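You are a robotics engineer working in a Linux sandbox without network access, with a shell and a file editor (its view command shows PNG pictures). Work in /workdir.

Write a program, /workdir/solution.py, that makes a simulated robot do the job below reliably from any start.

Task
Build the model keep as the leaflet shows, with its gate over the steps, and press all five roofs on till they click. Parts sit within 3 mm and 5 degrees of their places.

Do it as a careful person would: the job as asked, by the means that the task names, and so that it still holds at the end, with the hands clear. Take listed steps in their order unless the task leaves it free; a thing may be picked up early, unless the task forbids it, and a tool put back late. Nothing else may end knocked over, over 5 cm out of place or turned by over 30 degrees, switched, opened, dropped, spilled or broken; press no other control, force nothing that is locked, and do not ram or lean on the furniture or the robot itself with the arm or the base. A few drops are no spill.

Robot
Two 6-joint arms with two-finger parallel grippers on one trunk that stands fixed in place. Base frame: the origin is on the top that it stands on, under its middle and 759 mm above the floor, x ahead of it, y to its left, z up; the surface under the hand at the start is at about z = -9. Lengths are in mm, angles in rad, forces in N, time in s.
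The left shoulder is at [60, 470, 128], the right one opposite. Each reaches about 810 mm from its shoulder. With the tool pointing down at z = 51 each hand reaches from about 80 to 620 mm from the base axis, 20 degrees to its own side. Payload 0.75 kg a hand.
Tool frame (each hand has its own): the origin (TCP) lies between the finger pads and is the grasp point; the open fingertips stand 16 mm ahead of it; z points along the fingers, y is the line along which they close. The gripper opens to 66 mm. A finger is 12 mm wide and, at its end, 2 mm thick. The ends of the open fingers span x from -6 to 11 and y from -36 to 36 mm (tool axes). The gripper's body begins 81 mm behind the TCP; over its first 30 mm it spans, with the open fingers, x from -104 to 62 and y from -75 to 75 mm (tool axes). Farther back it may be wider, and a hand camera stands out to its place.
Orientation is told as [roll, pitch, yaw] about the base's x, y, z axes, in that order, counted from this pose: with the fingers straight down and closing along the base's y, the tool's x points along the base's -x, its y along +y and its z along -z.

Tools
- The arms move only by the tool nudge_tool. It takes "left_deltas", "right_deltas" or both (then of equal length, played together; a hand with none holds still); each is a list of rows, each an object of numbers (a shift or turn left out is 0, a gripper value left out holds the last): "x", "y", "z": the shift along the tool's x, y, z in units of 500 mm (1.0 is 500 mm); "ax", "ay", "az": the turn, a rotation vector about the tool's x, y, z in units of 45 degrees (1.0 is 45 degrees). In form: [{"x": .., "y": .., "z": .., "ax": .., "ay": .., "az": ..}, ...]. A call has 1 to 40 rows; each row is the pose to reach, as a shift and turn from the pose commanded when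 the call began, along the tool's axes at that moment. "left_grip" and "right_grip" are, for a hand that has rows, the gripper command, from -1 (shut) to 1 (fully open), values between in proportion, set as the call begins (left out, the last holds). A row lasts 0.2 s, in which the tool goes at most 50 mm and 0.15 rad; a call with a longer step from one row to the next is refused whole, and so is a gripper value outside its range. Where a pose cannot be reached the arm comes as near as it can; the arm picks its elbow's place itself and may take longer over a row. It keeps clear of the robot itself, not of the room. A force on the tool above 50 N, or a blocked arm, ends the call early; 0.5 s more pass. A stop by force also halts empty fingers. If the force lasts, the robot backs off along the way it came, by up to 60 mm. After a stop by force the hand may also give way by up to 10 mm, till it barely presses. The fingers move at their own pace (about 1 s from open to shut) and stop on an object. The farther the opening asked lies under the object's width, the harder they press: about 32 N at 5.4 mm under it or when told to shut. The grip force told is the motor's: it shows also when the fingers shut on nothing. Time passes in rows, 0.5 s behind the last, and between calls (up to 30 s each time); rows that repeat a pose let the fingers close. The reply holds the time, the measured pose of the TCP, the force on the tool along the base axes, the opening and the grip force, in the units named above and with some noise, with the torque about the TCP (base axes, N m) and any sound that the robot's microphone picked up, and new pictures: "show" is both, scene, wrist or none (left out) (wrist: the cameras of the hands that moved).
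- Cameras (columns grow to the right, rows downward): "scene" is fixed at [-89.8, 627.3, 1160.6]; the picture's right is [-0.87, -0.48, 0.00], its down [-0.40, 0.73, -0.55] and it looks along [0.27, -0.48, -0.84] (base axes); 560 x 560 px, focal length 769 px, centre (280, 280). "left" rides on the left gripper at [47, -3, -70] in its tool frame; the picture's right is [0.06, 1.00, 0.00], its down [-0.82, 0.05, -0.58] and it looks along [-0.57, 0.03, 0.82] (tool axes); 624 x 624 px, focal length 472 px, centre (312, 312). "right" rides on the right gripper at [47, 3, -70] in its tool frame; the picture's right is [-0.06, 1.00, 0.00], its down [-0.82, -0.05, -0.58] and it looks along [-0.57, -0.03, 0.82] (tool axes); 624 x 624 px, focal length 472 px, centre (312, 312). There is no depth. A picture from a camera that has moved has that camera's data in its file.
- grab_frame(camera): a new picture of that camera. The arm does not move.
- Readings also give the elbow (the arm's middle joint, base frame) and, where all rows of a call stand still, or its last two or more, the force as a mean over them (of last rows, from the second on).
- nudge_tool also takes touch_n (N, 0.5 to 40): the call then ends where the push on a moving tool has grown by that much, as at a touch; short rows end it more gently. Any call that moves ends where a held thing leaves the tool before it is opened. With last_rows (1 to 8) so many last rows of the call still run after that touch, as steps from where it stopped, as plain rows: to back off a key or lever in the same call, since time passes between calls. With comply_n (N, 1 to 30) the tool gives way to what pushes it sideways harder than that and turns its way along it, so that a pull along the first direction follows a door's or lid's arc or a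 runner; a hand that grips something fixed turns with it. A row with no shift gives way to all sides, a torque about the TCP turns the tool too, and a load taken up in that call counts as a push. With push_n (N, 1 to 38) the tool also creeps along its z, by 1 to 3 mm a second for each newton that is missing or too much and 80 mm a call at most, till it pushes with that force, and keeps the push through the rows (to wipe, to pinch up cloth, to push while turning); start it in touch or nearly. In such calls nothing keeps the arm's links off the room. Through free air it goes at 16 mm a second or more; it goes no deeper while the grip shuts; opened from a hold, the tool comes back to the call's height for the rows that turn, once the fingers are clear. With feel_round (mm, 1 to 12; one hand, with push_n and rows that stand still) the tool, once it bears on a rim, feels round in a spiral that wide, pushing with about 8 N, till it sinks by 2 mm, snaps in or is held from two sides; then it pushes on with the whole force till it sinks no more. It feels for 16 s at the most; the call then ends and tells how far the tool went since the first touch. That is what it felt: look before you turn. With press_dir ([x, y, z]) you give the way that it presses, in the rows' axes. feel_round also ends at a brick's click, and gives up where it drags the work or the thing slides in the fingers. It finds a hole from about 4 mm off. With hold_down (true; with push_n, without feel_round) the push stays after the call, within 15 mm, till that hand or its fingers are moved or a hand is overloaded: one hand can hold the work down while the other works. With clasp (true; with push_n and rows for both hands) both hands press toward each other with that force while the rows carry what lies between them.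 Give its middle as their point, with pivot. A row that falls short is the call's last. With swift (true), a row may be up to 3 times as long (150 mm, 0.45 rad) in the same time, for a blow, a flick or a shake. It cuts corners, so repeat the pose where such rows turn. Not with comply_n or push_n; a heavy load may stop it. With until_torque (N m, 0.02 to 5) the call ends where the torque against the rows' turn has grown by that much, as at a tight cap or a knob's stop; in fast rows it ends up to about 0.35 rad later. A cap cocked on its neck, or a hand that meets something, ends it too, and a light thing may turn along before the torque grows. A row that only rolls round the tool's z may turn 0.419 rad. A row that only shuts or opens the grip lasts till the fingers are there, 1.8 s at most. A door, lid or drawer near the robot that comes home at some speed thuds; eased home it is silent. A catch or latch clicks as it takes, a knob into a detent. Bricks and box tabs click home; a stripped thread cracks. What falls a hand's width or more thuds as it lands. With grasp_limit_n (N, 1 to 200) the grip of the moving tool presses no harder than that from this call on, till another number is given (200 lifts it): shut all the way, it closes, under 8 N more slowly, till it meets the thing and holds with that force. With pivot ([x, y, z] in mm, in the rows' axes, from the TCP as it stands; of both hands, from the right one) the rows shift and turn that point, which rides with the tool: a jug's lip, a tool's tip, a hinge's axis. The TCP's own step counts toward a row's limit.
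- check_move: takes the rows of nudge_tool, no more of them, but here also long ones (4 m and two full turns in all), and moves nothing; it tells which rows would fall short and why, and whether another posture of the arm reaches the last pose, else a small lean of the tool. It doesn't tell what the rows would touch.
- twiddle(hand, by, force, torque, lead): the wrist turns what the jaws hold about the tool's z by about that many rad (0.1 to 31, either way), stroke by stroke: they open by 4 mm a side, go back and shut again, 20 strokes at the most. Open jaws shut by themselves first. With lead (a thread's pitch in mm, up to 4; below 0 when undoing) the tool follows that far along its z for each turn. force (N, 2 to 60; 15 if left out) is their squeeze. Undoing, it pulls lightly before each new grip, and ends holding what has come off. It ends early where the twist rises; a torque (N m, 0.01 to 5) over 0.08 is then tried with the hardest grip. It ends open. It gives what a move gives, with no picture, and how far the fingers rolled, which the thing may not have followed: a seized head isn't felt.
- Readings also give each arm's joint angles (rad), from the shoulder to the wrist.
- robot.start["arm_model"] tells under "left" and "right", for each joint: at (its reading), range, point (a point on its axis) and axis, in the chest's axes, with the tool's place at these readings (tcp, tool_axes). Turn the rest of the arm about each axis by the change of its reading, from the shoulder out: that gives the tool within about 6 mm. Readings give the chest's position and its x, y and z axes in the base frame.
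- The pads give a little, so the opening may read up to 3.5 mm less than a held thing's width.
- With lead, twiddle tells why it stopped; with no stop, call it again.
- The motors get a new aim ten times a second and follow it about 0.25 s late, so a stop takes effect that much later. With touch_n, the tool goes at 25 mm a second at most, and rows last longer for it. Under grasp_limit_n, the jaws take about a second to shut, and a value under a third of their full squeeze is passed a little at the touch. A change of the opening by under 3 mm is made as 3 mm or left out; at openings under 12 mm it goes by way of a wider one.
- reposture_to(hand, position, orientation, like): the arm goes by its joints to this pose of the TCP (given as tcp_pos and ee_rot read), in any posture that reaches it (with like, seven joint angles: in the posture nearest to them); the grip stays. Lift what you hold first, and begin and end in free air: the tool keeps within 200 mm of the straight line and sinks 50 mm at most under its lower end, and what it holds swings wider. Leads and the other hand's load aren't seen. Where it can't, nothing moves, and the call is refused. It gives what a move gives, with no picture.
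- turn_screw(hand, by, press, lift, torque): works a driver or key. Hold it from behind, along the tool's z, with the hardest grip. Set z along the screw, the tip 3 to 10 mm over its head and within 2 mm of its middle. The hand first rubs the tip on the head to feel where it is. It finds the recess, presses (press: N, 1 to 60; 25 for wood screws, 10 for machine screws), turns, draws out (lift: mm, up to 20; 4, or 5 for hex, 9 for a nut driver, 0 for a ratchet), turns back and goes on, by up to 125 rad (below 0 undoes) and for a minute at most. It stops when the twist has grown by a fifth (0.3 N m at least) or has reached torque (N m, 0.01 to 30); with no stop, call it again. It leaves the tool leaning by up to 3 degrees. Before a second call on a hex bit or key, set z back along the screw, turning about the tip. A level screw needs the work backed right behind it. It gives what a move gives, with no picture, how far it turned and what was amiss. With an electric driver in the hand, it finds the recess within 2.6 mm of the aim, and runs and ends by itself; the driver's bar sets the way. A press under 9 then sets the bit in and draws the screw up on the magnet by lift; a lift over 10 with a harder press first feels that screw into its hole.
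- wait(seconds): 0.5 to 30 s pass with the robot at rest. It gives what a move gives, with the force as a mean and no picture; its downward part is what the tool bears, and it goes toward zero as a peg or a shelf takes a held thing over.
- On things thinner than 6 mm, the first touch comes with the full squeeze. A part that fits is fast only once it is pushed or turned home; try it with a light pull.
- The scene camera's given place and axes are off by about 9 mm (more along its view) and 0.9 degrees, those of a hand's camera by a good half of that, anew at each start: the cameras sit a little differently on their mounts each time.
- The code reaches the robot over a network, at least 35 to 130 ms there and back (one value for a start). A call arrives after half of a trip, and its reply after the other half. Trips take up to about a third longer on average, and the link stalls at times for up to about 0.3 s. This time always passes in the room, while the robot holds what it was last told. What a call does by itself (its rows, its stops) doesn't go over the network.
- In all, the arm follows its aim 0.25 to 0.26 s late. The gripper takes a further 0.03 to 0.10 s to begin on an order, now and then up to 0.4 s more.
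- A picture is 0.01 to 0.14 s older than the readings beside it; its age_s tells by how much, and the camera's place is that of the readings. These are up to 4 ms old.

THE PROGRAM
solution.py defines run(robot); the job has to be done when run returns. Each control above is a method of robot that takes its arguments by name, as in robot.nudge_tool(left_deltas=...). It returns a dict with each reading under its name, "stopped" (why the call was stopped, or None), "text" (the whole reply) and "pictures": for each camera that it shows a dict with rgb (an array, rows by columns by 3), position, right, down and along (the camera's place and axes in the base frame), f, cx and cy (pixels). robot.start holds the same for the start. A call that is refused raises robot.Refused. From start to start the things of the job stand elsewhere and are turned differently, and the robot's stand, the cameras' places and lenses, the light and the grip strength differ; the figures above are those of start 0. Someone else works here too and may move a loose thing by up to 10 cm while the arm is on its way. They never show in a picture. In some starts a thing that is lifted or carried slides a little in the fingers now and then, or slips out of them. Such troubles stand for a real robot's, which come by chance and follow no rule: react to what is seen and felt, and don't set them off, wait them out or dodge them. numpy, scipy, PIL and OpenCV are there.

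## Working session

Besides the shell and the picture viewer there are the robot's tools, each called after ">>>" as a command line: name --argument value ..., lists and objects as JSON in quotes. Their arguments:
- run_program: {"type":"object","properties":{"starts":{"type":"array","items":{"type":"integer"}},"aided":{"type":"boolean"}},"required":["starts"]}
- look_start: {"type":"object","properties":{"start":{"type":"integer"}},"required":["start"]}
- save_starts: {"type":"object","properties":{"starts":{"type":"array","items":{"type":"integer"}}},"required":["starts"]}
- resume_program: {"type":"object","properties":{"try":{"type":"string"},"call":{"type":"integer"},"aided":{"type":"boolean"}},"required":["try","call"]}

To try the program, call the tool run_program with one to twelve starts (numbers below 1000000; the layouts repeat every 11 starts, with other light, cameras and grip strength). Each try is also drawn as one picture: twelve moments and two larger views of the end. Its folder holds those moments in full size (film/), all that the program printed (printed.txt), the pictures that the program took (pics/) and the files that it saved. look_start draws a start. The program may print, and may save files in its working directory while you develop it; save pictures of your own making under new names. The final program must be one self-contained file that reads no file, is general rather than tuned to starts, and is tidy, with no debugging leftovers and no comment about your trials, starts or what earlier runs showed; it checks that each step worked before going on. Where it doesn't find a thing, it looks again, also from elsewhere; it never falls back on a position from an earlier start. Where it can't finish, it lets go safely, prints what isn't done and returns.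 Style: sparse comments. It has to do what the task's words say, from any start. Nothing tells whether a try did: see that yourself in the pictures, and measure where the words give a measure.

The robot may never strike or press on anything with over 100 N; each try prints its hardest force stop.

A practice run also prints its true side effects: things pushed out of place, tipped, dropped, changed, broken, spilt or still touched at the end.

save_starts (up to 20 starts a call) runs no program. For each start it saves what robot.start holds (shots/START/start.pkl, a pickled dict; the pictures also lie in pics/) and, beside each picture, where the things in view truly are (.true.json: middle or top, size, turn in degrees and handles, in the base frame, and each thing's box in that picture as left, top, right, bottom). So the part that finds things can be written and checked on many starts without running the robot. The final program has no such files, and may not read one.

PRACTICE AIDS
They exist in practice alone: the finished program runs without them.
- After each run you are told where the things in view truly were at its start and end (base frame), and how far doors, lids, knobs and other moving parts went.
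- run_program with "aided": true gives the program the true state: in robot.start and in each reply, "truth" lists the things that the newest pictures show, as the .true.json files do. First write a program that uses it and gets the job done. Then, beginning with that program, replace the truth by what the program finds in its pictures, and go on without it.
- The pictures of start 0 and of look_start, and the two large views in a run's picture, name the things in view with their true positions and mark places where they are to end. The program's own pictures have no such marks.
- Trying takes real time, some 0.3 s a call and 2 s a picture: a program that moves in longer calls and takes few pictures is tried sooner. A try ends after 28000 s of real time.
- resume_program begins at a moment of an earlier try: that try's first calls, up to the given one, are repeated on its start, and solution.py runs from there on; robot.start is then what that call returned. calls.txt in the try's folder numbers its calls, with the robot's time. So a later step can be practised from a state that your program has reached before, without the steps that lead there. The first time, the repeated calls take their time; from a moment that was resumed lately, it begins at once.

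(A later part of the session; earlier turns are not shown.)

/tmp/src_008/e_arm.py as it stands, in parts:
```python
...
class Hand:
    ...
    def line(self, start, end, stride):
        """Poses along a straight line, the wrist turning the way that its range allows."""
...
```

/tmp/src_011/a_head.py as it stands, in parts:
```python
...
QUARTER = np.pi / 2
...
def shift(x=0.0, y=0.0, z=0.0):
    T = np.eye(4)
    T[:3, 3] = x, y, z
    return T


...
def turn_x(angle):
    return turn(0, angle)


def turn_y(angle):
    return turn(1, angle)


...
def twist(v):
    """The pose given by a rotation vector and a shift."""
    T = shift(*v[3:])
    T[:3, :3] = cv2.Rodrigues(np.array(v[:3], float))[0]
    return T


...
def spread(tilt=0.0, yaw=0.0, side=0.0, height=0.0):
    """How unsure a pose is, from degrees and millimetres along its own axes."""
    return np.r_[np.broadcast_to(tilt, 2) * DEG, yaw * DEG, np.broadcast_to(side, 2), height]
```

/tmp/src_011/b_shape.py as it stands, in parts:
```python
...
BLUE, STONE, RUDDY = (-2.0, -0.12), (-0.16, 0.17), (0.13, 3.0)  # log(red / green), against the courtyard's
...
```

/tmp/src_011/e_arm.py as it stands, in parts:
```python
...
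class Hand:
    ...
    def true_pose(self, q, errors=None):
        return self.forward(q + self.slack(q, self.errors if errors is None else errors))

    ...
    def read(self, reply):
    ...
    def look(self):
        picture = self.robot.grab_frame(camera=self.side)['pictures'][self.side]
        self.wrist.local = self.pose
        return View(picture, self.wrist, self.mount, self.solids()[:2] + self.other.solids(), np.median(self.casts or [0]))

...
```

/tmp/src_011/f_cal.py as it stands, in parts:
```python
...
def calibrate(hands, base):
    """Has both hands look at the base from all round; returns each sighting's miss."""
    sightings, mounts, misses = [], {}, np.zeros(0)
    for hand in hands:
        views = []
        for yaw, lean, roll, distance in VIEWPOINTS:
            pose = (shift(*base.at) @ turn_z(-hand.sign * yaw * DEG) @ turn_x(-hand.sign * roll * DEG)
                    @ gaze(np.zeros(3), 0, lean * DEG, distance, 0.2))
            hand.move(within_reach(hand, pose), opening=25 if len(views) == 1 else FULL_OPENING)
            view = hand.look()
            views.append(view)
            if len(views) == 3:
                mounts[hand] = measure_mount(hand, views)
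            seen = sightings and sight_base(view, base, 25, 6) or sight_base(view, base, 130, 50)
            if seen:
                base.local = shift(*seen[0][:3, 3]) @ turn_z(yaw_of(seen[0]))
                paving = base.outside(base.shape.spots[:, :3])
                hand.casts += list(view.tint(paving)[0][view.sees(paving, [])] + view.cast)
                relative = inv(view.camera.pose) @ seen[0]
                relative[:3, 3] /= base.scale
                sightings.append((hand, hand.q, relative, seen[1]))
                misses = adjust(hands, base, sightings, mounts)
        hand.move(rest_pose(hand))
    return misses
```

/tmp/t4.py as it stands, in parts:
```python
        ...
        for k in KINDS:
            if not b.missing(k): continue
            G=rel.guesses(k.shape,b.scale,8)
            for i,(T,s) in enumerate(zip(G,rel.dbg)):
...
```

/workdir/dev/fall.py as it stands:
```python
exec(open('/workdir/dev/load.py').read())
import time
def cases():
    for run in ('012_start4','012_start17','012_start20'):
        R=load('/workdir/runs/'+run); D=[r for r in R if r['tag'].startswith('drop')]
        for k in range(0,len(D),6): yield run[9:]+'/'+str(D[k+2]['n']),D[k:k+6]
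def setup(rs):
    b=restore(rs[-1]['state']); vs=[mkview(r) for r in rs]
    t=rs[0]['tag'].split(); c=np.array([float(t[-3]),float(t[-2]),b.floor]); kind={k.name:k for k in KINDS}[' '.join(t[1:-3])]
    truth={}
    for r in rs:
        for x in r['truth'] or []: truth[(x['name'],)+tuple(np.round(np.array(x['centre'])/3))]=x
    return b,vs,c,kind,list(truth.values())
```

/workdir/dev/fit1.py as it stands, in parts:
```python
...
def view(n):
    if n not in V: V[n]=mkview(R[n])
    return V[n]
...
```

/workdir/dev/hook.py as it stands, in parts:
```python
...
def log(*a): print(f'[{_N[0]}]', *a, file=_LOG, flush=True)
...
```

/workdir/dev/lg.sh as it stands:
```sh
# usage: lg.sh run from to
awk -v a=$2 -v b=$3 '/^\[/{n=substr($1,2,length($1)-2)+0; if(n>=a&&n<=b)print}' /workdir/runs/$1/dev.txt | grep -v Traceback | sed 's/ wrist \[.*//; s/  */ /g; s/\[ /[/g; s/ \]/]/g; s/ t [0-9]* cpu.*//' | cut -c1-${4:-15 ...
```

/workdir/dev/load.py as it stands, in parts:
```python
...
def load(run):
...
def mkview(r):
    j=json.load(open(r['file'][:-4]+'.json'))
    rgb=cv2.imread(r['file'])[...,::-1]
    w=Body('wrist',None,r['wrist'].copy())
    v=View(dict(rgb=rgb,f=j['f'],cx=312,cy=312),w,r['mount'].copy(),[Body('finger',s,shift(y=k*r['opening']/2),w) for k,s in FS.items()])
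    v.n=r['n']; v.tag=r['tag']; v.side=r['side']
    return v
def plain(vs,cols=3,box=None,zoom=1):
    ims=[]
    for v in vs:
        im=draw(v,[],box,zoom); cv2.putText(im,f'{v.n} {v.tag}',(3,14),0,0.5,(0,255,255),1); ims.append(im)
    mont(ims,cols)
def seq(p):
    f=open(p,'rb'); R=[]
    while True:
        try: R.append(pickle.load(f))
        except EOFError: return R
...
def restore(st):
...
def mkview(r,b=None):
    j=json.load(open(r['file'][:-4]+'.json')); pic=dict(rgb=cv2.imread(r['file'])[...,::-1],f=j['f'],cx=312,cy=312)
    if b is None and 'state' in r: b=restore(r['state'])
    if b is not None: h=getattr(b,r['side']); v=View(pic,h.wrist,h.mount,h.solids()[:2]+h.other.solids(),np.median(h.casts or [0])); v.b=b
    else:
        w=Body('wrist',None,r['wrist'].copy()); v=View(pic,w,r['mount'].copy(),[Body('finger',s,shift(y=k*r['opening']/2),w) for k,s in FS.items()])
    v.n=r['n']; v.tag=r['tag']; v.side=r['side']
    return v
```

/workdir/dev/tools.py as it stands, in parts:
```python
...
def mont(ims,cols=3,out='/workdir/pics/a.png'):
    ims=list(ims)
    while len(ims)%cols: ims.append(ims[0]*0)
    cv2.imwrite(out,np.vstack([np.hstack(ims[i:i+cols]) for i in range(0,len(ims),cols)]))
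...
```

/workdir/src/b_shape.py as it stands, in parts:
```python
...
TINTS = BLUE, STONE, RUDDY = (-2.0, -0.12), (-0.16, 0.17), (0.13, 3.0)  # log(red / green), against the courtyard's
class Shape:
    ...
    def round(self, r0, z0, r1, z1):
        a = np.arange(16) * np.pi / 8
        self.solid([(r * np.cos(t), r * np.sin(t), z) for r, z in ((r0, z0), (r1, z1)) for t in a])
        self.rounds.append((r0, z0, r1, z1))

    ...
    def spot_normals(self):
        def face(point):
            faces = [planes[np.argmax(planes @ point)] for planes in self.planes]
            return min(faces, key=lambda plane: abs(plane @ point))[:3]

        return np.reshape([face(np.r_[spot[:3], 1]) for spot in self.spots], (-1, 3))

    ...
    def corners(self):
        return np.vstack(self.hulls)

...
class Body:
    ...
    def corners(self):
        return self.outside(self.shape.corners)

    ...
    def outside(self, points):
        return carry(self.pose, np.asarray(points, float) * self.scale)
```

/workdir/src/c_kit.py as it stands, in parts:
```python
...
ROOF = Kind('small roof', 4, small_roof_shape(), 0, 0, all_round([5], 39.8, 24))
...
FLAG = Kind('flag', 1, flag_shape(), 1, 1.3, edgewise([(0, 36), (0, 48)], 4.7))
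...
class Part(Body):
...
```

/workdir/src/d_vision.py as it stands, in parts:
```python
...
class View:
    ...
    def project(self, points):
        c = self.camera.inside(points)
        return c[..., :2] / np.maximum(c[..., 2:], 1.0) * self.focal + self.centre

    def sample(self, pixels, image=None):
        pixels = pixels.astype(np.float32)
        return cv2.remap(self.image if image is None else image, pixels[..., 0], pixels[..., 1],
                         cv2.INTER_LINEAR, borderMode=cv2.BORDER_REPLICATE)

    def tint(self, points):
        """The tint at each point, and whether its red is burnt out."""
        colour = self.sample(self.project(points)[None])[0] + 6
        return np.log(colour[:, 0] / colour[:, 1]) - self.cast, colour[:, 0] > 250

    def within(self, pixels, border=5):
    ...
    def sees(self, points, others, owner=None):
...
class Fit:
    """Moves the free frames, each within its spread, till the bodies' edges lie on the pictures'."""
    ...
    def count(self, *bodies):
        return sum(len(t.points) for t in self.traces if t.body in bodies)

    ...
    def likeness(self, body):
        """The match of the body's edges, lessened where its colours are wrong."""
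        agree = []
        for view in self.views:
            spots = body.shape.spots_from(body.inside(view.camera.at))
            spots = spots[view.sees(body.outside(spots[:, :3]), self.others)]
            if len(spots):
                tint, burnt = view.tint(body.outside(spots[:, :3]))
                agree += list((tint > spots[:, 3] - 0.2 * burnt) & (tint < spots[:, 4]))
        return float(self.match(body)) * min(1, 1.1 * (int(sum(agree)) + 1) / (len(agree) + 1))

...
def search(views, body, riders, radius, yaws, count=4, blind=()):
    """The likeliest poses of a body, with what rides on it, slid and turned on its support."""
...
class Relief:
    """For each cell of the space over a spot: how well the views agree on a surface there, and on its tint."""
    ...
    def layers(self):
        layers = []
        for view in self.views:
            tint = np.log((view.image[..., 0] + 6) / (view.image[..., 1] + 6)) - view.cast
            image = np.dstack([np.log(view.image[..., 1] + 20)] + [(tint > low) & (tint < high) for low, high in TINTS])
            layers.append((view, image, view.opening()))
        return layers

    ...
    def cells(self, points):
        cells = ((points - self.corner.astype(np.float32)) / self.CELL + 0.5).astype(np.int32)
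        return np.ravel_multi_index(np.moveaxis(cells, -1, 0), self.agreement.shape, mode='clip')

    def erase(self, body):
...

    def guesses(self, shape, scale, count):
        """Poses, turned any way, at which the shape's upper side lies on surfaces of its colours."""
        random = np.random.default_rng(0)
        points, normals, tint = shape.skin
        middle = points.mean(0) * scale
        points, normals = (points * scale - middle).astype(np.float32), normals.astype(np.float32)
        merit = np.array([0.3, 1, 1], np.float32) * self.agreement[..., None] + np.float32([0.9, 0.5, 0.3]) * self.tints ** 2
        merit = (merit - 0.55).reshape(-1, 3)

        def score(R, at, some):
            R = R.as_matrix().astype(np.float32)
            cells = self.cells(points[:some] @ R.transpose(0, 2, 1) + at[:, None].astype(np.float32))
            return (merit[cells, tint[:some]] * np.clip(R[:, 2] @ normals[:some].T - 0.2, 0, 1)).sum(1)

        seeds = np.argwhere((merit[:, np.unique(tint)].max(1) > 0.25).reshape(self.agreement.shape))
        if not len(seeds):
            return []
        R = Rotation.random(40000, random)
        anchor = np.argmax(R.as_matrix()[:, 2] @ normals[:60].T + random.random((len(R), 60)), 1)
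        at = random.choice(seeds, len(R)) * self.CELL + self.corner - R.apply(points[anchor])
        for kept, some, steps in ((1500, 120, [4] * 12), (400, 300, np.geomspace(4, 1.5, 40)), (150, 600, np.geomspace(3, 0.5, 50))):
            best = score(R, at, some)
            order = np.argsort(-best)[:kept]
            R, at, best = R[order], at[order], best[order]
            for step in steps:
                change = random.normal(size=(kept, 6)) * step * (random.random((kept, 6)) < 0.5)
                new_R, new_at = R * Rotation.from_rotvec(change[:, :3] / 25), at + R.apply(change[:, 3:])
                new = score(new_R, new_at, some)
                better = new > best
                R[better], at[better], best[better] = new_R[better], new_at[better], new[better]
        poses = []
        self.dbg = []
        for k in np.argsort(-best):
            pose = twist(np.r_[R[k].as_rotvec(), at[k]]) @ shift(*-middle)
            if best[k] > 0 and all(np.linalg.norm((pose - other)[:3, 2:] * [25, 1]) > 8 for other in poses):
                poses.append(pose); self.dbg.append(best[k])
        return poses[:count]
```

```bash
cd /workdir && python3 - <<'E'
s=open('src/d_vision.py').read()
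old=s[s.index("    def guesses(self, shape, scale, count):"):]
new='''    def guesses(self, shape, scale, count):
        """Poses, turned any way, at which the shape's upper side lies on surfaces of its colours."""
        random = np.random.default_rng(0)
        points, normals, tint = shape.skin
        middle = points.mean(0) * scale
        points, normals = (points * scale - middle).astype(np.float32), normals.astype(np.float32)
        merit = np.float32([0.3, 1, 1]) * self.agreement[..., None] + np.float32([0.9, 0.5, 0.3]) * self.tints ** 2 - 0.55
        seeds = np.argwhere(merit[:, :, 5:, np.unique(tint)].max(3) > 0.25) + [0, 0, 5]
        if not len(seeds):
            return []

        def score(R, at, some):
            R = R.as_matrix().astype(np.float32)
            where = points[:some] @ R.transpose(0, 2, 1) + at[:, None].astype(np.float32)
            facing = np.clip(R[:, 2] @ normals[:some].T - 0.2, 0, 1)
            sunk = np.maximum(self.corner[2] - where[..., 2].min(1), 0)
            return (merit.reshape(-1, 3)[self.cells(where), tint[:some]] * facing).mean(1) - 0.02 * sunk

        def select(R, at, best, count):
            """The best ones, with few from any one spot and attitude."""
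            order = np.argsort(-best)[:10 * count]
            keys = np.c_[at[:, :2] // 30, R.as_matrix()[:, 2, 2].round()][order]
            taken = {}
            crowd = [next(taken.setdefault(key.tobytes(), itertools.count())) for key in keys + 0.0]
            order = order[np.argsort(np.arange(len(order)) + 12 * np.array(crowd))[:count]]
            return R[order], at[order], best[order]

        R = Rotation.random(60000, random)
        anchor = np.argmax(R.as_matrix()[:, 2] @ normals[:60].T + random.random((len(R), 60)), 1)
        at = random.choice(seeds, len(R)) * self.CELL + self.corner - R.apply(points[anchor])
        for kept, some, first, last, rounds in ((3000, 120, 5, 3, 20), (600, 300, 4, 1.5, 50), (120, 600, 3, 0.5, 60)):
            R, at, best = select(R, at, score(R, at, some), kept)
            for step in np.geomspace(first, last, rounds):
                change = random.normal(size=(kept, 6)) * step * (random.random((kept, 6)) < 0.5)
                new_R, new_at = R * Rotation.from_rotvec(change[:, :3] / 25), at + R.apply(change[:, 3:])
                new = score(new_R, new_at, some)
                better = new > best
                R[better], at[better], best[better] = new_R[better], new_at[better], new[better]
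        poses = []
        self.dbg = []
        for k in np.argsort(-best):
            pose = twist(np.r_[R[k].as_rotvec(), at[k]])
            for flip in (np.eye(4), turn_x(np.pi)):
                flipped = pose @ flip @ shift(*-middle)
                if all(np.linalg.norm((flipped - other)[:3, 2:] * [25, 1]) > 9 for other in poses):
                    poses.append(flipped); self.dbg.append(100*best[k])
        return poses[:count]
'''
s=s.replace(old,new)
open('src/d_vision.py','w').write(s)
E
sed -i 's/rel.guesses(k.shape,b.scale,8)/rel.guesses(k.shape,b.scale,24)/; s/if not b.missing(k): continue/if not b.missing(k) or k is FLAG: continue/; s/C\[:2\]/C[:1]/' /tmp/t4.py
(OMP_NUM_THREADS=1 python3 /tmp/t4.py 4 > /tmp/o4.txt &  OMP_NUM_THREADS=1 python3 /tmp/t4.py 17 > /tmp/o17.txt; wait); cat /tmp/o4.txt /tmp/o17.txt | tr -d ",'" | tr '\n' ' ' | sed 's/ \([0-9]*\/\)/\n\1/g; s/  */ /g'
```

```text
4/79 battlement [] gone battlement [276. 191. 2.] 0.4 battl#16 6:0.83 [277 179 13] 0 battl#10 6:0.79 [223 188 13] 1 
4/102 corner tower [(corner [411 57 16] 90) (corner [451 99 24] 100)] gone corner tower [440. 161. 16.] 0.15 corne#17 7:0.80 [409 60 16] 90 corne#0 8:0.78 [448 103 23] 100 
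4/125 gate wall [(gate w [341 317 20] 75) (window [391 325 23] 61)] gone window wall [372. 325. 3.] 0.29 gate #20 5:0.77 [336 319 19] 76 windo#22 4:0.91 [386 327 23] 62 
4/146 corner tower [(corner [354 217 29] 90) (corner [411 57 16] 90) (corner [455 96 24] 100) (window [308 191 21] 71) (window [401 196 18] 86)] gone window wall [373. 191. 1.] 0.3 gone window wall [327. 193. 0.] 0.33 gone battlement [280. 180. 2.] 0.27 corne#6 4:0.82 [350 217 29] 90 windo#4 10:0.87 [304 191 21] 71 windo#3 9:0.84 [397 197 18] 86 battl#4 6:0.36 [324 114 2] 97
4/167 small roof [] small#12 3:0.48 [314 -112 13] 64
4/188 flag [(model [301 -285 5] 90)] small#0 3:0.86 [338 -203 23] 125 battl#7 4:0.42 [248 -170 6] 78
4/210 beacon tower [(beacon [290 -253 28] 84) (model [275 -302 19] 90)] gone small roof [ 342. -206. 24.] 0.01 beaco#3 4:0.80 [288 -254 28] 83 small#2 2:0.34 [326 -134 39] 70
4/231 small roof [(beacon [293 -253 28] 84)] gone small roof [ 239. -217. 2.] 0.21 small#0 6:0.79 [231 -219 22] 1 small#6 3:0.41 [269 -107 16] 24
4/252 big roof [(beacon [293 -253 28] 84) (model [286 -303 17] 90)] big r#2 5:0.87 [299 -149 23] 32 small#23 3:0.41 [207 -130 16] 42
4/273 plank deck [(beacon [293 -253 28] 84) (model [287 -303 17] 90)] plank#0 6:0.84 [406 -255 13] 0 battl#6 8:0.47 [506 -186 3] 93
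17/80 battlement [(battle [216 268 1] 90)] battl#5 9:0.80 [208 270 3] 92 
17/102 corner tower [(corner [354 141 38] 51) (corner [459 75 10] 93)] gone window wall [345. 185. -2.] 0.29 gone corner tower [412. 158. 11.] 0.13 corne#12 6:0.78 [455 83 12] 93 corne#0 4:0.81 [348 145 41] 51 windo#7 1:0.30 [450 40 41] 54
17/124 battlement [(corner [354 141 38] 51) (battle [227 129 11] 6)] battl#4 7:0.40 [285 110 -2] 113
17/145 gate wall [(corner [354 141 38] 51) (gate w [227 304 15] 92) (battle [188 243 1] 90)] gone window wall [337. 312. -2.] 0.53 gone battlement [239. 307. -3.] 0.1 gone battlement [214. 269. 6.] 0.08 windo#11 4:0.81 [342 236 26] 0 windo#18 4:0.82 [335 334 26] 0 battl#4 7:0.77 [181 245 3] 89 gate #2 4:0.72 [217 306 18] 93
17/167 corner tower [] battl#23 4:0.34 [400 395 1] 126
17/189 small roof [] small#0 7:0.87 [244 -208 17] 1 battl#5 10:0.41 [276 -141 -2] 101
17/210 flag [(model [286 -292 -3] 90)] battl#23 6:0.41 [253 -152 3] 123
17/231 beacon tower [(beacon [358 -281 23] 90)] beaco#5 6:0.83 [359 -276 25] 90 battl#4 9:0.33 [491 -285 0] 76
17/252 small roof [] small#0 6:0.90 [274 -135 13] 26 battl#12 6:0.40 [337 -136 -2] 44
17/273 big roof [(beacon [357 -280 23] 90) (model [284 -292 -3] 90)] big r#0 1:0.84 [298 -187 23] 115 battl#12 7:0.41 [390 -138 -2] 86 
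```

```bash
cd /workdir && cat > /tmp/t5.py <<'E'
exec(open('/workdir/dev/fall.py').read())
ims=[]
for name,rs in cases():
    if name not in sys.argv[1:]: continue
    b,vs,c,kind,truth=setup(rs); v=vs[2]
    P=b.base.outside(b.base.shape.spots[:,:3]); cols=np.vstack([u.sample(u.project(P)[None])[0][u.sees(P,[])] for u in vs])+6
    cast=np.median(np.log(cols[:,::2]/cols[:,1:2]),0); print(name,cast,v.cast)
    t=np.log((v.image[...,::2]+6)/(v.image[...,1:2]+6))-cast
    st=(t[...,0]>STONE[0])&(t[...,0]<STONE[1])
    m=np.dstack([(t[...,0]<BLUE[1])*(t[...,1]>0.1)*255,st*(t[...,1]>-0.25)*255,st*128+(t[...,0]<BLUE[1])*127]).astype(np.uint8)
    ims+=[cv2.resize(x[::-1,::-1],(312,312)) for x in (v.rgb[...,::-1],m)]
mont(ims,4)
E
OMP_NUM_THREADS=1 python3 /tmp/t5.py 4/231 4/167 17/124 20/80
```

```text
4/167 [ 0.02 -0.01] 0.014319050591439009
4/231 [ 0.02 -0.02] 0.014319050591439009
17/124 [ 0.12 -0.03] 0.11853329092264175
20/80 [ 0.02 -0.1 ] 0.011659432668238878
```

View /workdir/pics/a.png

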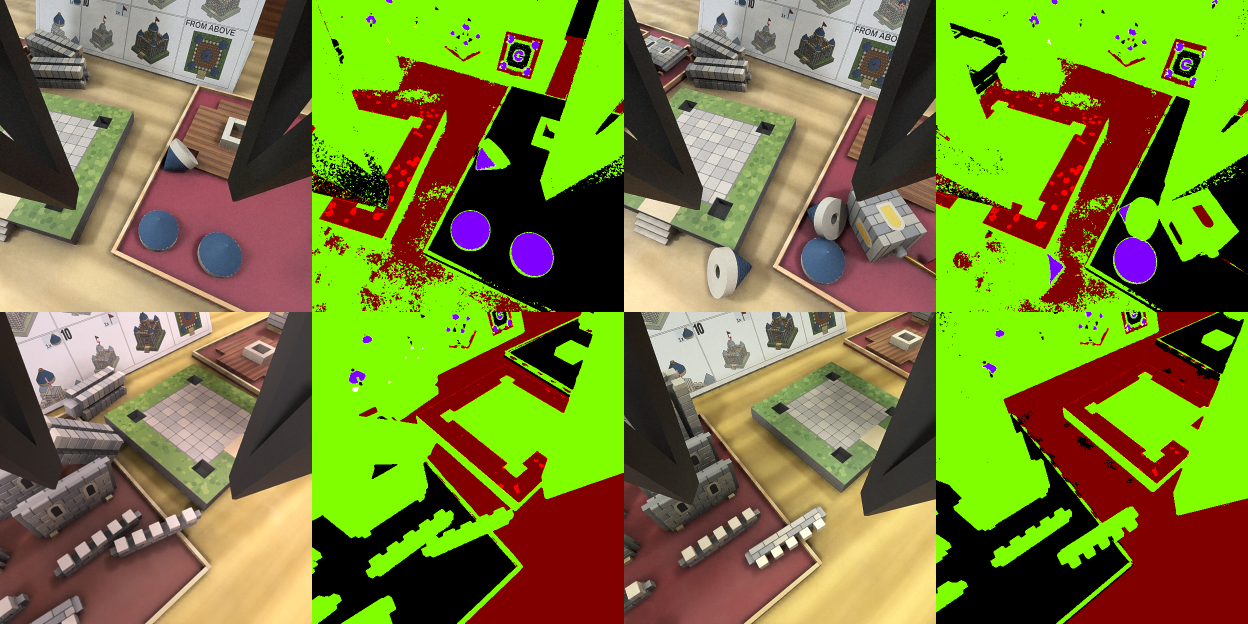

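```bash
cd /workdir && python3 - <<'E'
s=open('src/d_vision.py').read()
s=s.replace('''    def tint(self, points):
        """The tint at each point, and whether its red is burnt out."""
        colour = self.sample(self.project(points)[None])[0] + 6
        return np.log(colour[:, 0] / colour[:, 1]) - self.cast, colour[:, 0] > 250
''','''    def colours(self, points):
        return self.sample(self.project(points)[None])[0]

    def hue(self, colours):
        """How much redder and how much bluer the colours are than the courtyard's grey."""
        return np.log((colours[..., ::2] + 6) / (colours[..., 1:2] + 6)) - self.cast
''')
s=s.replace('''                tint, burnt = view.tint(body.outside(spots[:, :3]))
''','''                colours = view.colours(body.outside(spots[:, :3]))
                tint, burnt = view.hue(colours)[:, 0], colours[:, 0] > 244
''')
s=s.replace('''            tint = np.log((view.image[..., 0] + 6) / (view.image[..., 1] + 6)) - view.cast
            image = np.dstack([np.log(view.image[..., 1] + 20)] + [(tint > low) & (tint < high) for low, high in TINTS])
''','''            red, blue = np.moveaxis(view.hue(view.image), 2, 0)
            tints = [(red > low) & (red < high) & (blue > least) for (low, high), least in zip(TINTS, (0, -0.17, -9))]
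            image = np.dstack([np.log(view.image[..., 1] + 20)] + tints)
''')
s=s.replace('''        merit = np.float32([0.3, 1, 1]) * self.agreement[..., None] + np.float32([0.9, 0.5, 0.3]) * self.tints ** 2 - 0.55
        seeds = np.argwhere(merit[:, :, 5:, np.unique(tint)].max(3) > 0.25) + [0, 0, 5]
''','''        plain = 0 in tint
        merit = (self.agreement[..., None] + np.float32([1, 0.6 if plain else 0.35, 0.2])) * self.tints - 0.45
        merit[:, :, :7] = -0.3
        seeds = np.argwhere(merit[..., tint.min()] > 0.2)
''')
open('src/d_vision.py','w').write(s)
s=open('src/f_cal.py').read()
s=s.replace("list(view.tint(paving)[0][view.sees(paving, [])] + view.cast)","list(view.hue(view.colours(paving))[view.sees(paving, [])] + view.cast)")
open('src/f_cal.py','w').write(s)
s=open('src/e_arm.py').read()
s=s.replace("np.median(self.casts or [0]))","np.median(self.casts or [0], axis=0))")
open('src/e_arm.py','w').write(s)
s=open('dev/load.py').read()
s=s.replace("np.median(h.casts or [0])","np.median(h.casts or [0],axis=0)")
open('dev/load.py','w').write(s)
s=open('dev/fall.py').read()
s=s.replace("    t=rs[0]","    for v in vs:\n        if not np.ndim(v.cast): v.cast=np.array([v.cast,{'4':-.02,'17':-.03,'20':-.1}[rs[0]['file'].split('start')[1].split('/')[0]]])\n    t=rs[0]")
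open('dev/fall.py','w').write(s)
E
cat > /tmp/r4.sh <<'E'
export OMP_NUM_THREADS=1; (python3 /tmp/t4.py 4 > /tmp/o4.txt &  python3 /tmp/t4.py 17 > /tmp/o17.txt; python3 /tmp/t4.py 20 > /tmp/o20.txt; wait); cat /tmp/o4.txt /tmp/o17.txt /tmp/o20.txt | tr -d ",'" | tr '\n' ' ' | sed 's/ \([0-9]*\/\)/\n\1/g; s/  */ /g'
E
sed -i "s/^    print(name,kind.name,\[.*/    print(name,kind.name,[(x['name'][:4],np.int32(x['centre']).tolist(),x['tilt']) for x in truth if x['tilt']>5 and np.abs(x['centre']-c)[:2].max()<125 and name[0]=='2'])/" /tmp/t4.py; sh /tmp/r4.sh
```

```text
Still running in the background as job /tmp/bash_jobs.1000/53aeefaa93bd (pid 3829).
```

```bash
cd /workdir && python3 - <<'E'
import json,glob
for s in range(11):
    f=sorted(glob.glob(f'shots/{s}/pics/*scene*.true.json'))[0]; J=json.load(open(f)); J=J if isinstance(J,list) else J.get('things',J)
    print(s,*[f"{x['name'][:9]} {[int(v) for v in x['centre']]} {[int(v) for v in x['size']]} {x['yaw']+90:.0f}".replace(',','') for x in J if 'centre' in x and any(k in x['name'] for k in('leaf','base','tray'))])
print({x['name'] for x in J})
E
cat /tmp/bash_jobs.1000/53aeefaa93bd/stdout
```

```text
0 keep base [278 -55 1] [180 197 21] -8
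1 keep base [259 -54 4] [196 214 23] 2
2 keep base [303 -37 2] [200 219 23] -1
3 keep base [302 -9 6] [178 195 21] 30
4 keep base [262 -30 9] [194 212 22] 10
5 keep base [240 -32 3] [191 209 22] -10
6 keep base [317 -16 1] [189 207 22] 7
7 keep base [297 -16 2] [199 218 23] 5
8 keep base [308 -17 2] [180 197 21] 16
9 keep base [326 -7 2] [177 194 21] 9
10 keep base [277 -27 3] [194 212 22] 2
{'beacon tower', 'battlement', 'model flag', 'plank deck', 'window wall', 'gate wall', 'keep base', 'corner tower'}
```

```bash
cd /workdir && grep -h -E "STOP|EXC" runs/012_start{4,17,20}/dev.txt | cut -c1-150; cat > /tmp/t6.py <<'E'
exec(open('/workdir/dev/load.py').read())
ims=[]
for s in (0,3,5,8):
    p=pickle.load(open(f'shots/{s}/start.pkl','rb'))['pictures']['scene']; im=p['rgb'][...,::-1].copy()
    R=np.array([p['right'],p['down'],p['along']]); pr=lambda X:tuple(int(v) for v in (lambda c:c[:2]/c[2]*p['f']+280)(R@(np.array(X,float)-p['position'])))
    for x in (450,500,550): cv2.line(im,pr((x,-500,-9)),pr((x,500,-9)),(255,0,0),1)
    for y in (-300,0,300): cv2.line(im,pr((400,y,-9)),pr((600,y,-9)),(255,0,0),1); cv2.line(im,pr((500,y,-9)),pr((500,y,291)),(0,0,255),1)
    ims.append(im[:400])
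mont(ims,2)
E
OMP_NUM_THREADS=1 python3 /tmp/t6.py
```

```text
[85] EXC AttributeError("'NoneType' object has no attribute 'hand'")
[110] EXC Trouble('the battlement is not where it was')
[86] EXC AttributeError("'NoneType' object has no attribute 'hand'")
[289] EXC Trouble('the fingers missed the plank deck')
[86] EXC AttributeError("'NoneType' object has no attribute 'hand'")
```

View /workdir/pics/a.png

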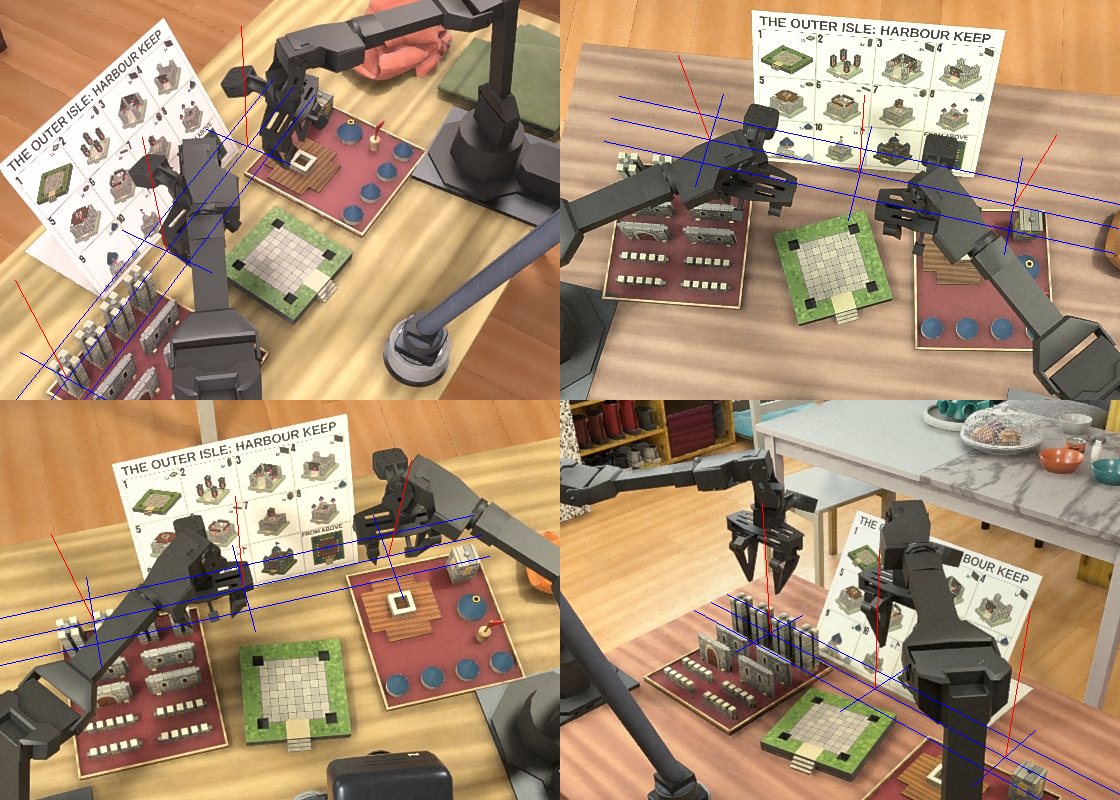

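```bash
cat /tmp/bash_jobs.1000/53aeefaa93bd/stdout | sed 's/gone \([a-z]*\)[a-z ]* \[[^]]*\]/-\1/g'
```

```text
4/79 battlement [] -battlement 0.4 battl#6 5:0.83 [277 179 13] 0 battl#6 4:0.79 [223 188 13] 1 
4/102 corner tower [] -corner 0.15 corne#6 6:0.80 [409 60 16] 90 corne#5 5:0.78 [448 103 23] 100 
4/125 gate wall [] -window 0.29 gate #4 2:0.77 [336 319 19] 76 windo#2 6:0.91 [386 327 23] 62 
4/146 corner tower [] -window 0.3 -window 0.33 -battlement 0.28 corne#0 5:0.82 [350 217 29] 90 windo#16 7:0.87 [304 191 21] 71 windo#4 8:0.85 [397 197 18] 86 battl#1 3:0.78 [266 178 13] 1
4/167 small roof [] small#1 7:0.90 [242 -215 -7] 179 
4/188 flag [] 
4/210 beacon tower [] beaco#0 5:0.81 [288 -254 28] 84 
4/231 small roof [] -small 0.28 -small 0.04 small#16 5:0.83 [170 -141 18] 126 small#11 6:0.83 [269 -203 23] 125 small#0 11:0.86 [231 -219 22] 1 
4/252 big roof [] big r#0 9:0.88 [299 -149 23] 32 
4/273 plank deck [] plank#0 6:0.84 [406 -255 13] 0 
17/80 battlement [] battl#0 12:0.80 [208 270 3] 92 
17/102 corner tower [] -window 0.29 -corner 0.13 corne#17 3:0.81 [348 145 41] 51 corne#0 6:0.78 [455 83 12] 93 windo#0 1:0.45 [292 14 9] 84
17/124 battlement [] windo#12 -0:0.89 [296 185 26] 0 battl#10 4:0.83 [221 130 12] 6 
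17/145 gate wall [] -window 0.53 -battlement 0.1 -battlement 0.08 windo#23 3:0.81 [342 236 26] 0 battl#6 6:0.57 [176 262 3] 89
17/167 corner tower [] gate #6 3:0.57 [336 333 26] 0
17/189 small roof [] small#16 6:0.89 [244 -208 17] 1 battl#14 1:0.86 [278 -52 3] 171 battl#7 0:1.00 [317 -32 2] 170 corne#21 -0:0.31 [322 -60 44] 165
17/210 flag [] corne#18 -1:0.30 [295 -405 54] 157
17/231 beacon tower [] beaco#0 7:0.83 [359 -276 25] 90 gate #5 -1:0.44 [360 -288 19] 175
17/252 small roof [] -battlement 0.46 small#17 6:0.91 [241 -208 16] 1 battl#18 -0:0.90 [342 -48 2] 4 corne#8 -0:0.28 [308 -50 34] 23
17/273 big roof [] big r#0 4:0.85 [298 -187 23] 115 gate #22 -1:0.37 [356 -290 18] 177
20/80 battlement [(batt [217 154 8] 91)] battl#0 11:0.82 [221 154 3] 91 battl#2 5:0.79 [260 211 2] 0 
20/101 corner tower [(corn [410 184 23] 90) (corn [479 230 9] 90) (corn [448 114 11] 92) (wind [285 214 14] 69) (wind [331 218 13] 74)] -window 0.32 -window 0.25 -corner 0.1 -corner 0.3 -battlement 0.47 windo#3 9:0.83 [336 218 7] 75 windo#20 3:0.83 [289 214 8] 70 corne#0 5:0.75 [414 185 18] 90 corne#0 5:0.79 [484 232 3] 90
20/122 battlement [(batt [297 246 26] 21) (wind [285 214 14] 69) (wind [331 218 13] 74) (batt [217 154 8] 91)] -battlement 0.0 battl#23 3:0.85 [257 211 3] 1 battl#15 4:0.81 [302 246 23] 20 corne#22 -0:0.37 [312 227 37] 158
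20/143 gate wall [(corn [410 184 23] 90) (gate [397 254 16] 95) (batt [298 247 26] 21) (wind [285 214 14] 69) (wind [331 219 13] 74) (batt [217 154 8] 91)] gate #20 -1:0.33 [406 167 9] 13
20/164 corner tower [(corn [300 118 9] 90) (corn [411 182 24] 85) (corn [479 230 9] 90) (corn [448 114 11] 92) (gate [396 254 16] 95) (batt [298 247 26] 21) (wind [285 214 14] 69) (wind [330 219 13] 74)] gate #12 -0:0.77 [402 254 11] 94 corne#14 3:0.75 [306 118 4] 90 corne#0 5:0.72 [452 115 7] 92 
20/188 small roof [] small#7 7:0.94 [282 -342 -17] 178 
20/211 flag [(mode [337 -340 -1] 90)] 
20/233 beacon tower [(beac [377 -113 23] 59)] beaco#4 1:0.89 [381 -115 17] 59 
20/256 small roof [(beac [377 -113 23] 59)] small#9 6:0.93 [277 -271 10] 1 
20/277 big roof [(mode [337 -339 -1] 90)] big r#4 7:0.89 [405 -358 8] 0 
20/298 plank deck [(beac [377 -113 22] 60)] plank#0 2:0.83 [409 -243 -1] 1 
```

```bash
cd /workdir && python3 - <<'E'
s=open('src/d_vision.py').read()
s=s.replace("        self.dbg = []\n","").replace("; self.dbg.append(100*best[k])","")
s=s.replace("def guesses(self, shape, scale, count):","def guesses(self, shape, scale):").replace("        return poses[:count]\n","        return poses\n")
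open('src/d_vision.py','w').write(s)
E
cat > /tmp/t7.py <<'E'
exec(open('/workdir/dev/fall.py').read())
print(ROOF.shape.spots[:2],ROOF.shape.spot_normals[:2])
for name,rs in cases():
    if name not in ('4/188','17/210','20/211','4/210'): continue
    b,vs,c,kind,truth=setup(rs); print(name,[(x['centre'],x['yaw']) for x in truth if 'flag' in x['name']])
    rel=Relief(vs,c-[0,0,6],125,60)
    for x in b.things: rel.erase(x)
    t=time.time(); G=rel.guesses(FLAG.shape,b.scale)[:20]; t1=time.time()
    model=Part(FLAG,shift(*c+[0,0,2.4])@turn_y(QUARTER),b.scale)
    H=[]
    for sg in (1,-1):
        model=Part(FLAG,shift(*c+[0,0,2.4])@turn_y(sg*QUARTER),b.scale)
        H+=[T for _,T in search(vs,model,[],125,np.arange(0,2*np.pi,0.06),10)]
    print('  t',t1-t,time.time()-t1)
    for GG in (G,H):
        C=[]
        for i,T in enumerate(GG):
            p=Part(FLAG,T,b.scale); fit=Fit(vs,[p],{p:spread(5,5,3,3)},b.things,16); fit=Fit(vs,[p],{p:spread(2,2,1.5,1.5)},b.things,8); l=fit.likeness(p)
            C.append((l,'#%d %.2f %s'%(i,l,((p.corners.max(0)+p.corners.min(0))/2).round().astype(int).tolist())))
        C.sort(key=lambda c:-c[0]); print('   ',' | '.join(c[1] for c in C[:4]))
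E
OMP_NUM_THREADS=1 python3 /tmp/t7.py
```

```text
[[14.15  0.   17.55 -2.   -0.12]
 [13.93  0.    0.   -0.16  0.17]] [[ 0.8  -0.16  0.58]
 [ 0.    0.   -1.  ]]
4/188 [([301.0, -285.0, 5.0], -25.0)]
  t 1.4434401988983154 2.211264133453369
    #17 0.52 [204, -259, -6] | #15 0.51 [207, -313, -5] | #11 0.49 [219, -311, -2] | #7 0.46 [219, -296, 4]
    #16 0.75 [291, -278, 5] | #10 0.74 [291, -278, 5] | #11 0.74 [291, -278, 3] | #12 0.74 [291, -278, 5]
4/210 [([275.0, -302.0, 19.0], 174.0)]
  t 1.3820133209228516 2.1906917095184326
    #13 0.58 [479, -243, 8] | #0 0.56 [477, -200, 8] | #19 0.55 [498, -207, -4] | #15 0.55 [478, -225, 4]
    #11 0.58 [398, -192, 8] | #13 0.57 [414, -188, -2] | #18 0.54 [435, -191, 8] | #16 0.53 [424, -191, 9]
17/210 [([286.0, -292.0, -3.0], -126.0)]
  t 1.3531484603881836 2.1183080673217773
    #9 0.70 [293, -286, 0] | #18 0.70 [293, -286, 0] | #4 0.70 [293, -286, 0] | #14 0.51 [206, -214, 12]
    #7 0.74 [294, -285, -2] | #0 0.70 [293, -286, 0] | #2 0.70 [293, -286, 0] | #1 0.70 [293, -286, 0]
20/211 [([337.0, -340.0, -1.0], -148.0)]
  t 1.277768611907959 1.8454713821411133
    #16 0.61 [249, -246, 8] | #4 0.56 [239, -267, -14] | #6 0.52 [254, -295, -4] | #11 0.52 [253, -299, -8]
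    #1 0.84 [351, -338, -7] | #4 0.83 [351, -338, -7] | #0 0.83 [351, -338, -7] | #10 0.69 [361, -365, -7]
```

```bash
cd /workdir && grep -c "press -> False" runs/01[01]_*/dev.txt | grep -v ":0"; grep -h "TEXT" runs/01[01]_*/dev.txt | sed 's/^\[[0-9]*\] *//; s/[0-9.]\+/N/g' | sort | uniq -c | sort -rn | cut -c1-220 | head; python3 - <<'E'
import re,glob,numpy as np
np.set_printoptions(suppress=True,precision=1,linewidth=200)
A=[];W={}
for f in glob.glob('runs/011_*/dev.txt'):
    for l in open(f):
        if '==' in l: k=re.search(r'(corner tower|window wall|gate wall|battlement|plank deck|beacon tower|small roof|big roof|flag) \[',l).group(1); lean=int(re.search(r'lean (-?\d+)',l).group(1))
        m=re.search(r'took w ([\d.]+) of ([\d.]+) \[(.*)\]',l)
        if m: A.append([float(x) for x in m.group(3).split()]); W.setdefault(k,[]).append((float(m.group(1))-float(m.group(2)),lean))
A=np.array(A); print(len(A),np.percentile(A[:,[1,3,5]],[0,1,50,99,100],axis=0).T)
for k,v in W.items(): print(k,np.min(v,0),np.max(v,0))
E
sh dev/lg.sh 012_start17 284 290
```

```text
runs/010_start2/dev.txt:4
runs/010_start7/dev.txt:5
runs/011_start12/dev.txt:1
runs/011_start15/dev.txt:1
     53 TEXT heard: snap
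      2 TEXT stopped in row N (left hand): the held thing left the tool; the commanded pose is now the measured one
      1 TEXT stopped in row N (right hand): the held thing left the tool; the commanded pose is now the measured one
201 [[-0.5 -0.3  0.   0.3  0.4]
 [-1.3 -1.1 -0.1  2.   2.2]
 [-1.6 -1.   0.3  3.4  4.7]]
corner tower [-0.8  0. ] [-0.2 35. ]
window wall [-1.2  0. ] [-0.4 25. ]
gate wall [-1.3  0. ] [-0.7 10. ]
plank deck [-1.1  0. ] [-0.4  0. ]
battlement [-1.  0.] [ 0. 35.]
beacon tower [-0.8  0. ] [-0.3  5. ]
small roof [-2.5  0. ] [-0.8 25. ]
big roof [-3.  0.] [-1.5 10. ]
flag [-1.7  5. ] [-1.1 20. ]
[289] TROUBLE take the fingers missed the plank deck
[289] EXC Trouble('the fingers missed the plank deck')
[289] END built 0
```

```bash
cd /workdir && cat > /tmp/t8.py <<'E'
exec(open('/workdir/dev/load.py').read())
import re
for f in sorted(glob.glob('runs/011_*/dev.txt')):
    M=seq(f[:-7]+'moves.pkl'); b=restore(seq(f[:-7]+'states.pkl')[0][2]) if os.path.exists(f[:-7]+'states.pkl') else None
    for l in open(f):
        if '==' in l: k=l[:75]
        m=re.search(r'^\[(\d+)\] +took w ([\d.]+) of ([\d.]+) \[(.*)\]',l)
        if m and np.abs([float(x) for x in m.group(4).split()]).max()>1.9:
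            n=int(m.group(1)); print(f[5:-8],k,m.group(4)[-15:])
            ms=[x for x in M if n-8<x['n']<n]; h=getattr(b,ms[-1]['side']); ref=h.true_pose(ms[-2]['q'])
            print('    ',*[(h.true_pose(x['q'])-ref)[:3,3].round(1) for x in ms[-5:]])
E
OMP_NUM_THREADS=1 python3 /tmp/t8.py | sed 's/  */ /g'
```

```text
011_start10 [463] == back right roof right small roof [ 209.8 -427.6 -0.8] cost 0.57 0. 0.9 0. 3. 
 [-0.7 -0.2 0.1] [-0.3 -0.1 0. ] [-0.3 -0.1 0.1] [0. 0. 0.] [ 2.1 -1. -0. ]
011_start12 [272] == right battlement right battlement [249.1 172.3 -4.9] cost 2.06 le 0.8 0. 2.1
 [0.7 1.7 3.2] [0.8 1.3 1.5] [0.6 0.9 1. ] [0. 0. 0.] [0.4 0.4 0.3]
011_start12 [494] == back right roof right small roof [ 221.1 -435.2 -5.6] cost 0.48 0. 1.7 0. 4.7
 [-0.4 -0.1 0. ] [-0.3 -0.1 0. ] [-0. -0. -0.] [0. 0. 0.] [-0. -2.1 -3.4]
011_start15 [406] == front left roof right small roof [ 252.8 -419.8 3.2] cost 0.31 -0.5 0. 3.4
 [-0.4 0.2 0. ] [-0.3 0.2 0.1] [-0.3 0.2 0.1] [0. 0. 0.] [ 2.2 -3.1 0.1]
011_start16 [462] == back right roof right small roof [ 210.3 -430.5 -2.9] cost 0.56 -0.4 0. 3. 
 [-1.2 -0. 0. ] [-0.6 0.1 -0.1] [-0.4 0.2 0. ] [0. 0. 0.] [ 2.5 -3.4 -0. ]
011_start5 [450] == front right roof right small roof [ 241.6 -223.7 -1.5] cost 0.34 0. 2. 0. 2.8
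 [-0.2 -0.3 0.1] [-0.2 -0.2 0.1] [-0. -0. -0.] [0. 0. 0.] [-2.2 3.5 0.1]
011_start5 [474] == back right roof right small roof [ 211.3 -430.3 -1. ] cost 0.58 0. 2.2 0. 3. 
 [-0.7 -0.1 -0. ] [-0.6 -0.1 -0. ] [-0.3 -0.1 -0. ] [0. 0. 0.] [ 2. -2.1 -0. ]
011_start6 [493] == front right roof right small roof [ 247.3 -383.2 -2.7] cost 0.35 -0.7 0. 3.1
 [-0.2 -0.5 0. ] [-0.3 -0.1 0. ] [-0. -0. -0.] [0. 0. 0.] [ 4.2 -5.8 -0.3]
011_start8 [157] == right wall right window wall [313.8 -17.1 12.2] cost 0.16 lean -0 0. 0.2 0. 2.4
 [ 0. -0. -0.] [ 0. -0. 0.] [0. 0. 0.] [0. 0. 0.] [-0. -0.9 -0.9]
011_start8 [287] == right battlement right battlement [223.1 182.6 -4.4] cost 2.04 le 0. 2.1 0. 2.5
 [ 0. -0.7 -0.3] [ 0.1 -0.1 -0.1] [0. 0. 0.] [0. 0. 0.] [ 0.4 -0.2 -0.3]
011_start8 [480] == back right roof right small roof [ 211.9 -401. -4. ] cost 0.51 0.3 0. 3.4
 [-0.8 -0.7 0. ] [-0.6 -0.2 -0. ] [-0.2 -0.1 -0. ] [0. 0. 0.] [ 3.3 -2.1 -0. ]
011_start9 [480] == back right roof right small roof [ 286.8 -404.3 -4.8] cost 0.54 -0.2 0. 3.1
 [-0.6 -0.2 -0.3] [-0.3 -0. -0. ] [-0.1 -0. -0. ] [0. 0. 0.] [ 2.5 -2.2 -0.2]
```

```bash
cd /workdir && cat > /tmp/t9.py <<'E'
exec(open('/workdir/dev/fall.py').read())
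ims=[]
for run in ('012_start4','012_start14'):
    R=load('runs/'+run); b=restore(R[min(30,len(R)-1)]['state'])
    for k,sg in ((18,1),(24,-1)):
        vs=[mkview(r) for r in R[k:k+6]]; c=np.r_[(b.base.at+[45,285*sg,0])[:2],b.floor]; t=time.time()
        rel=Relief(vs,c-[0,0,6],200,115); P=rel.tops; P=P[P[:,2]>b.floor+3]; print(time.time()-t,len(P))
        im=np.zeros((480,480,3),np.uint8); px=lambda p:((c[1]+200-p[...,1])*1.2,(c[0]+200-p[...,0])*1.2)
        for x in b.things: cv2.polylines(im,[cv2.convexHull(np.stack(px(x.corners),-1).astype(np.int32))],True,(255,255,255))
        col=cv2.applyColorMap(np.clip((P[:,2]-b.floor)*8,0,255).astype(np.uint8),cv2.COLORMAP_TURBO)[:,0]
        for p,cc in zip(P,col): u,v=px(p); im[int(v):int(v)+2,int(u):int(u)+2]=cc
        ims.append(im); print(np.histogram(P[:,2]-b.floor,np.arange(2.7,16,1.25))[0])
mont(ims,2)
E
OMP_NUM_THREADS=1 python3 /tmp/t9.py
```

```text
3.6515116691589355 9206
[   0  121  168 1433  535   73   49   68   87  135]
3.9098963737487793 11970
[   0  222  226 1092 4329 3559  410  109   18   18]
3.740638256072998 6864
[  0 105 266 472 222  92  50  41  61  28]
3.6790921688079834 13878
[   0  259  557 4482 4797  931  154   79   49    8]
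```

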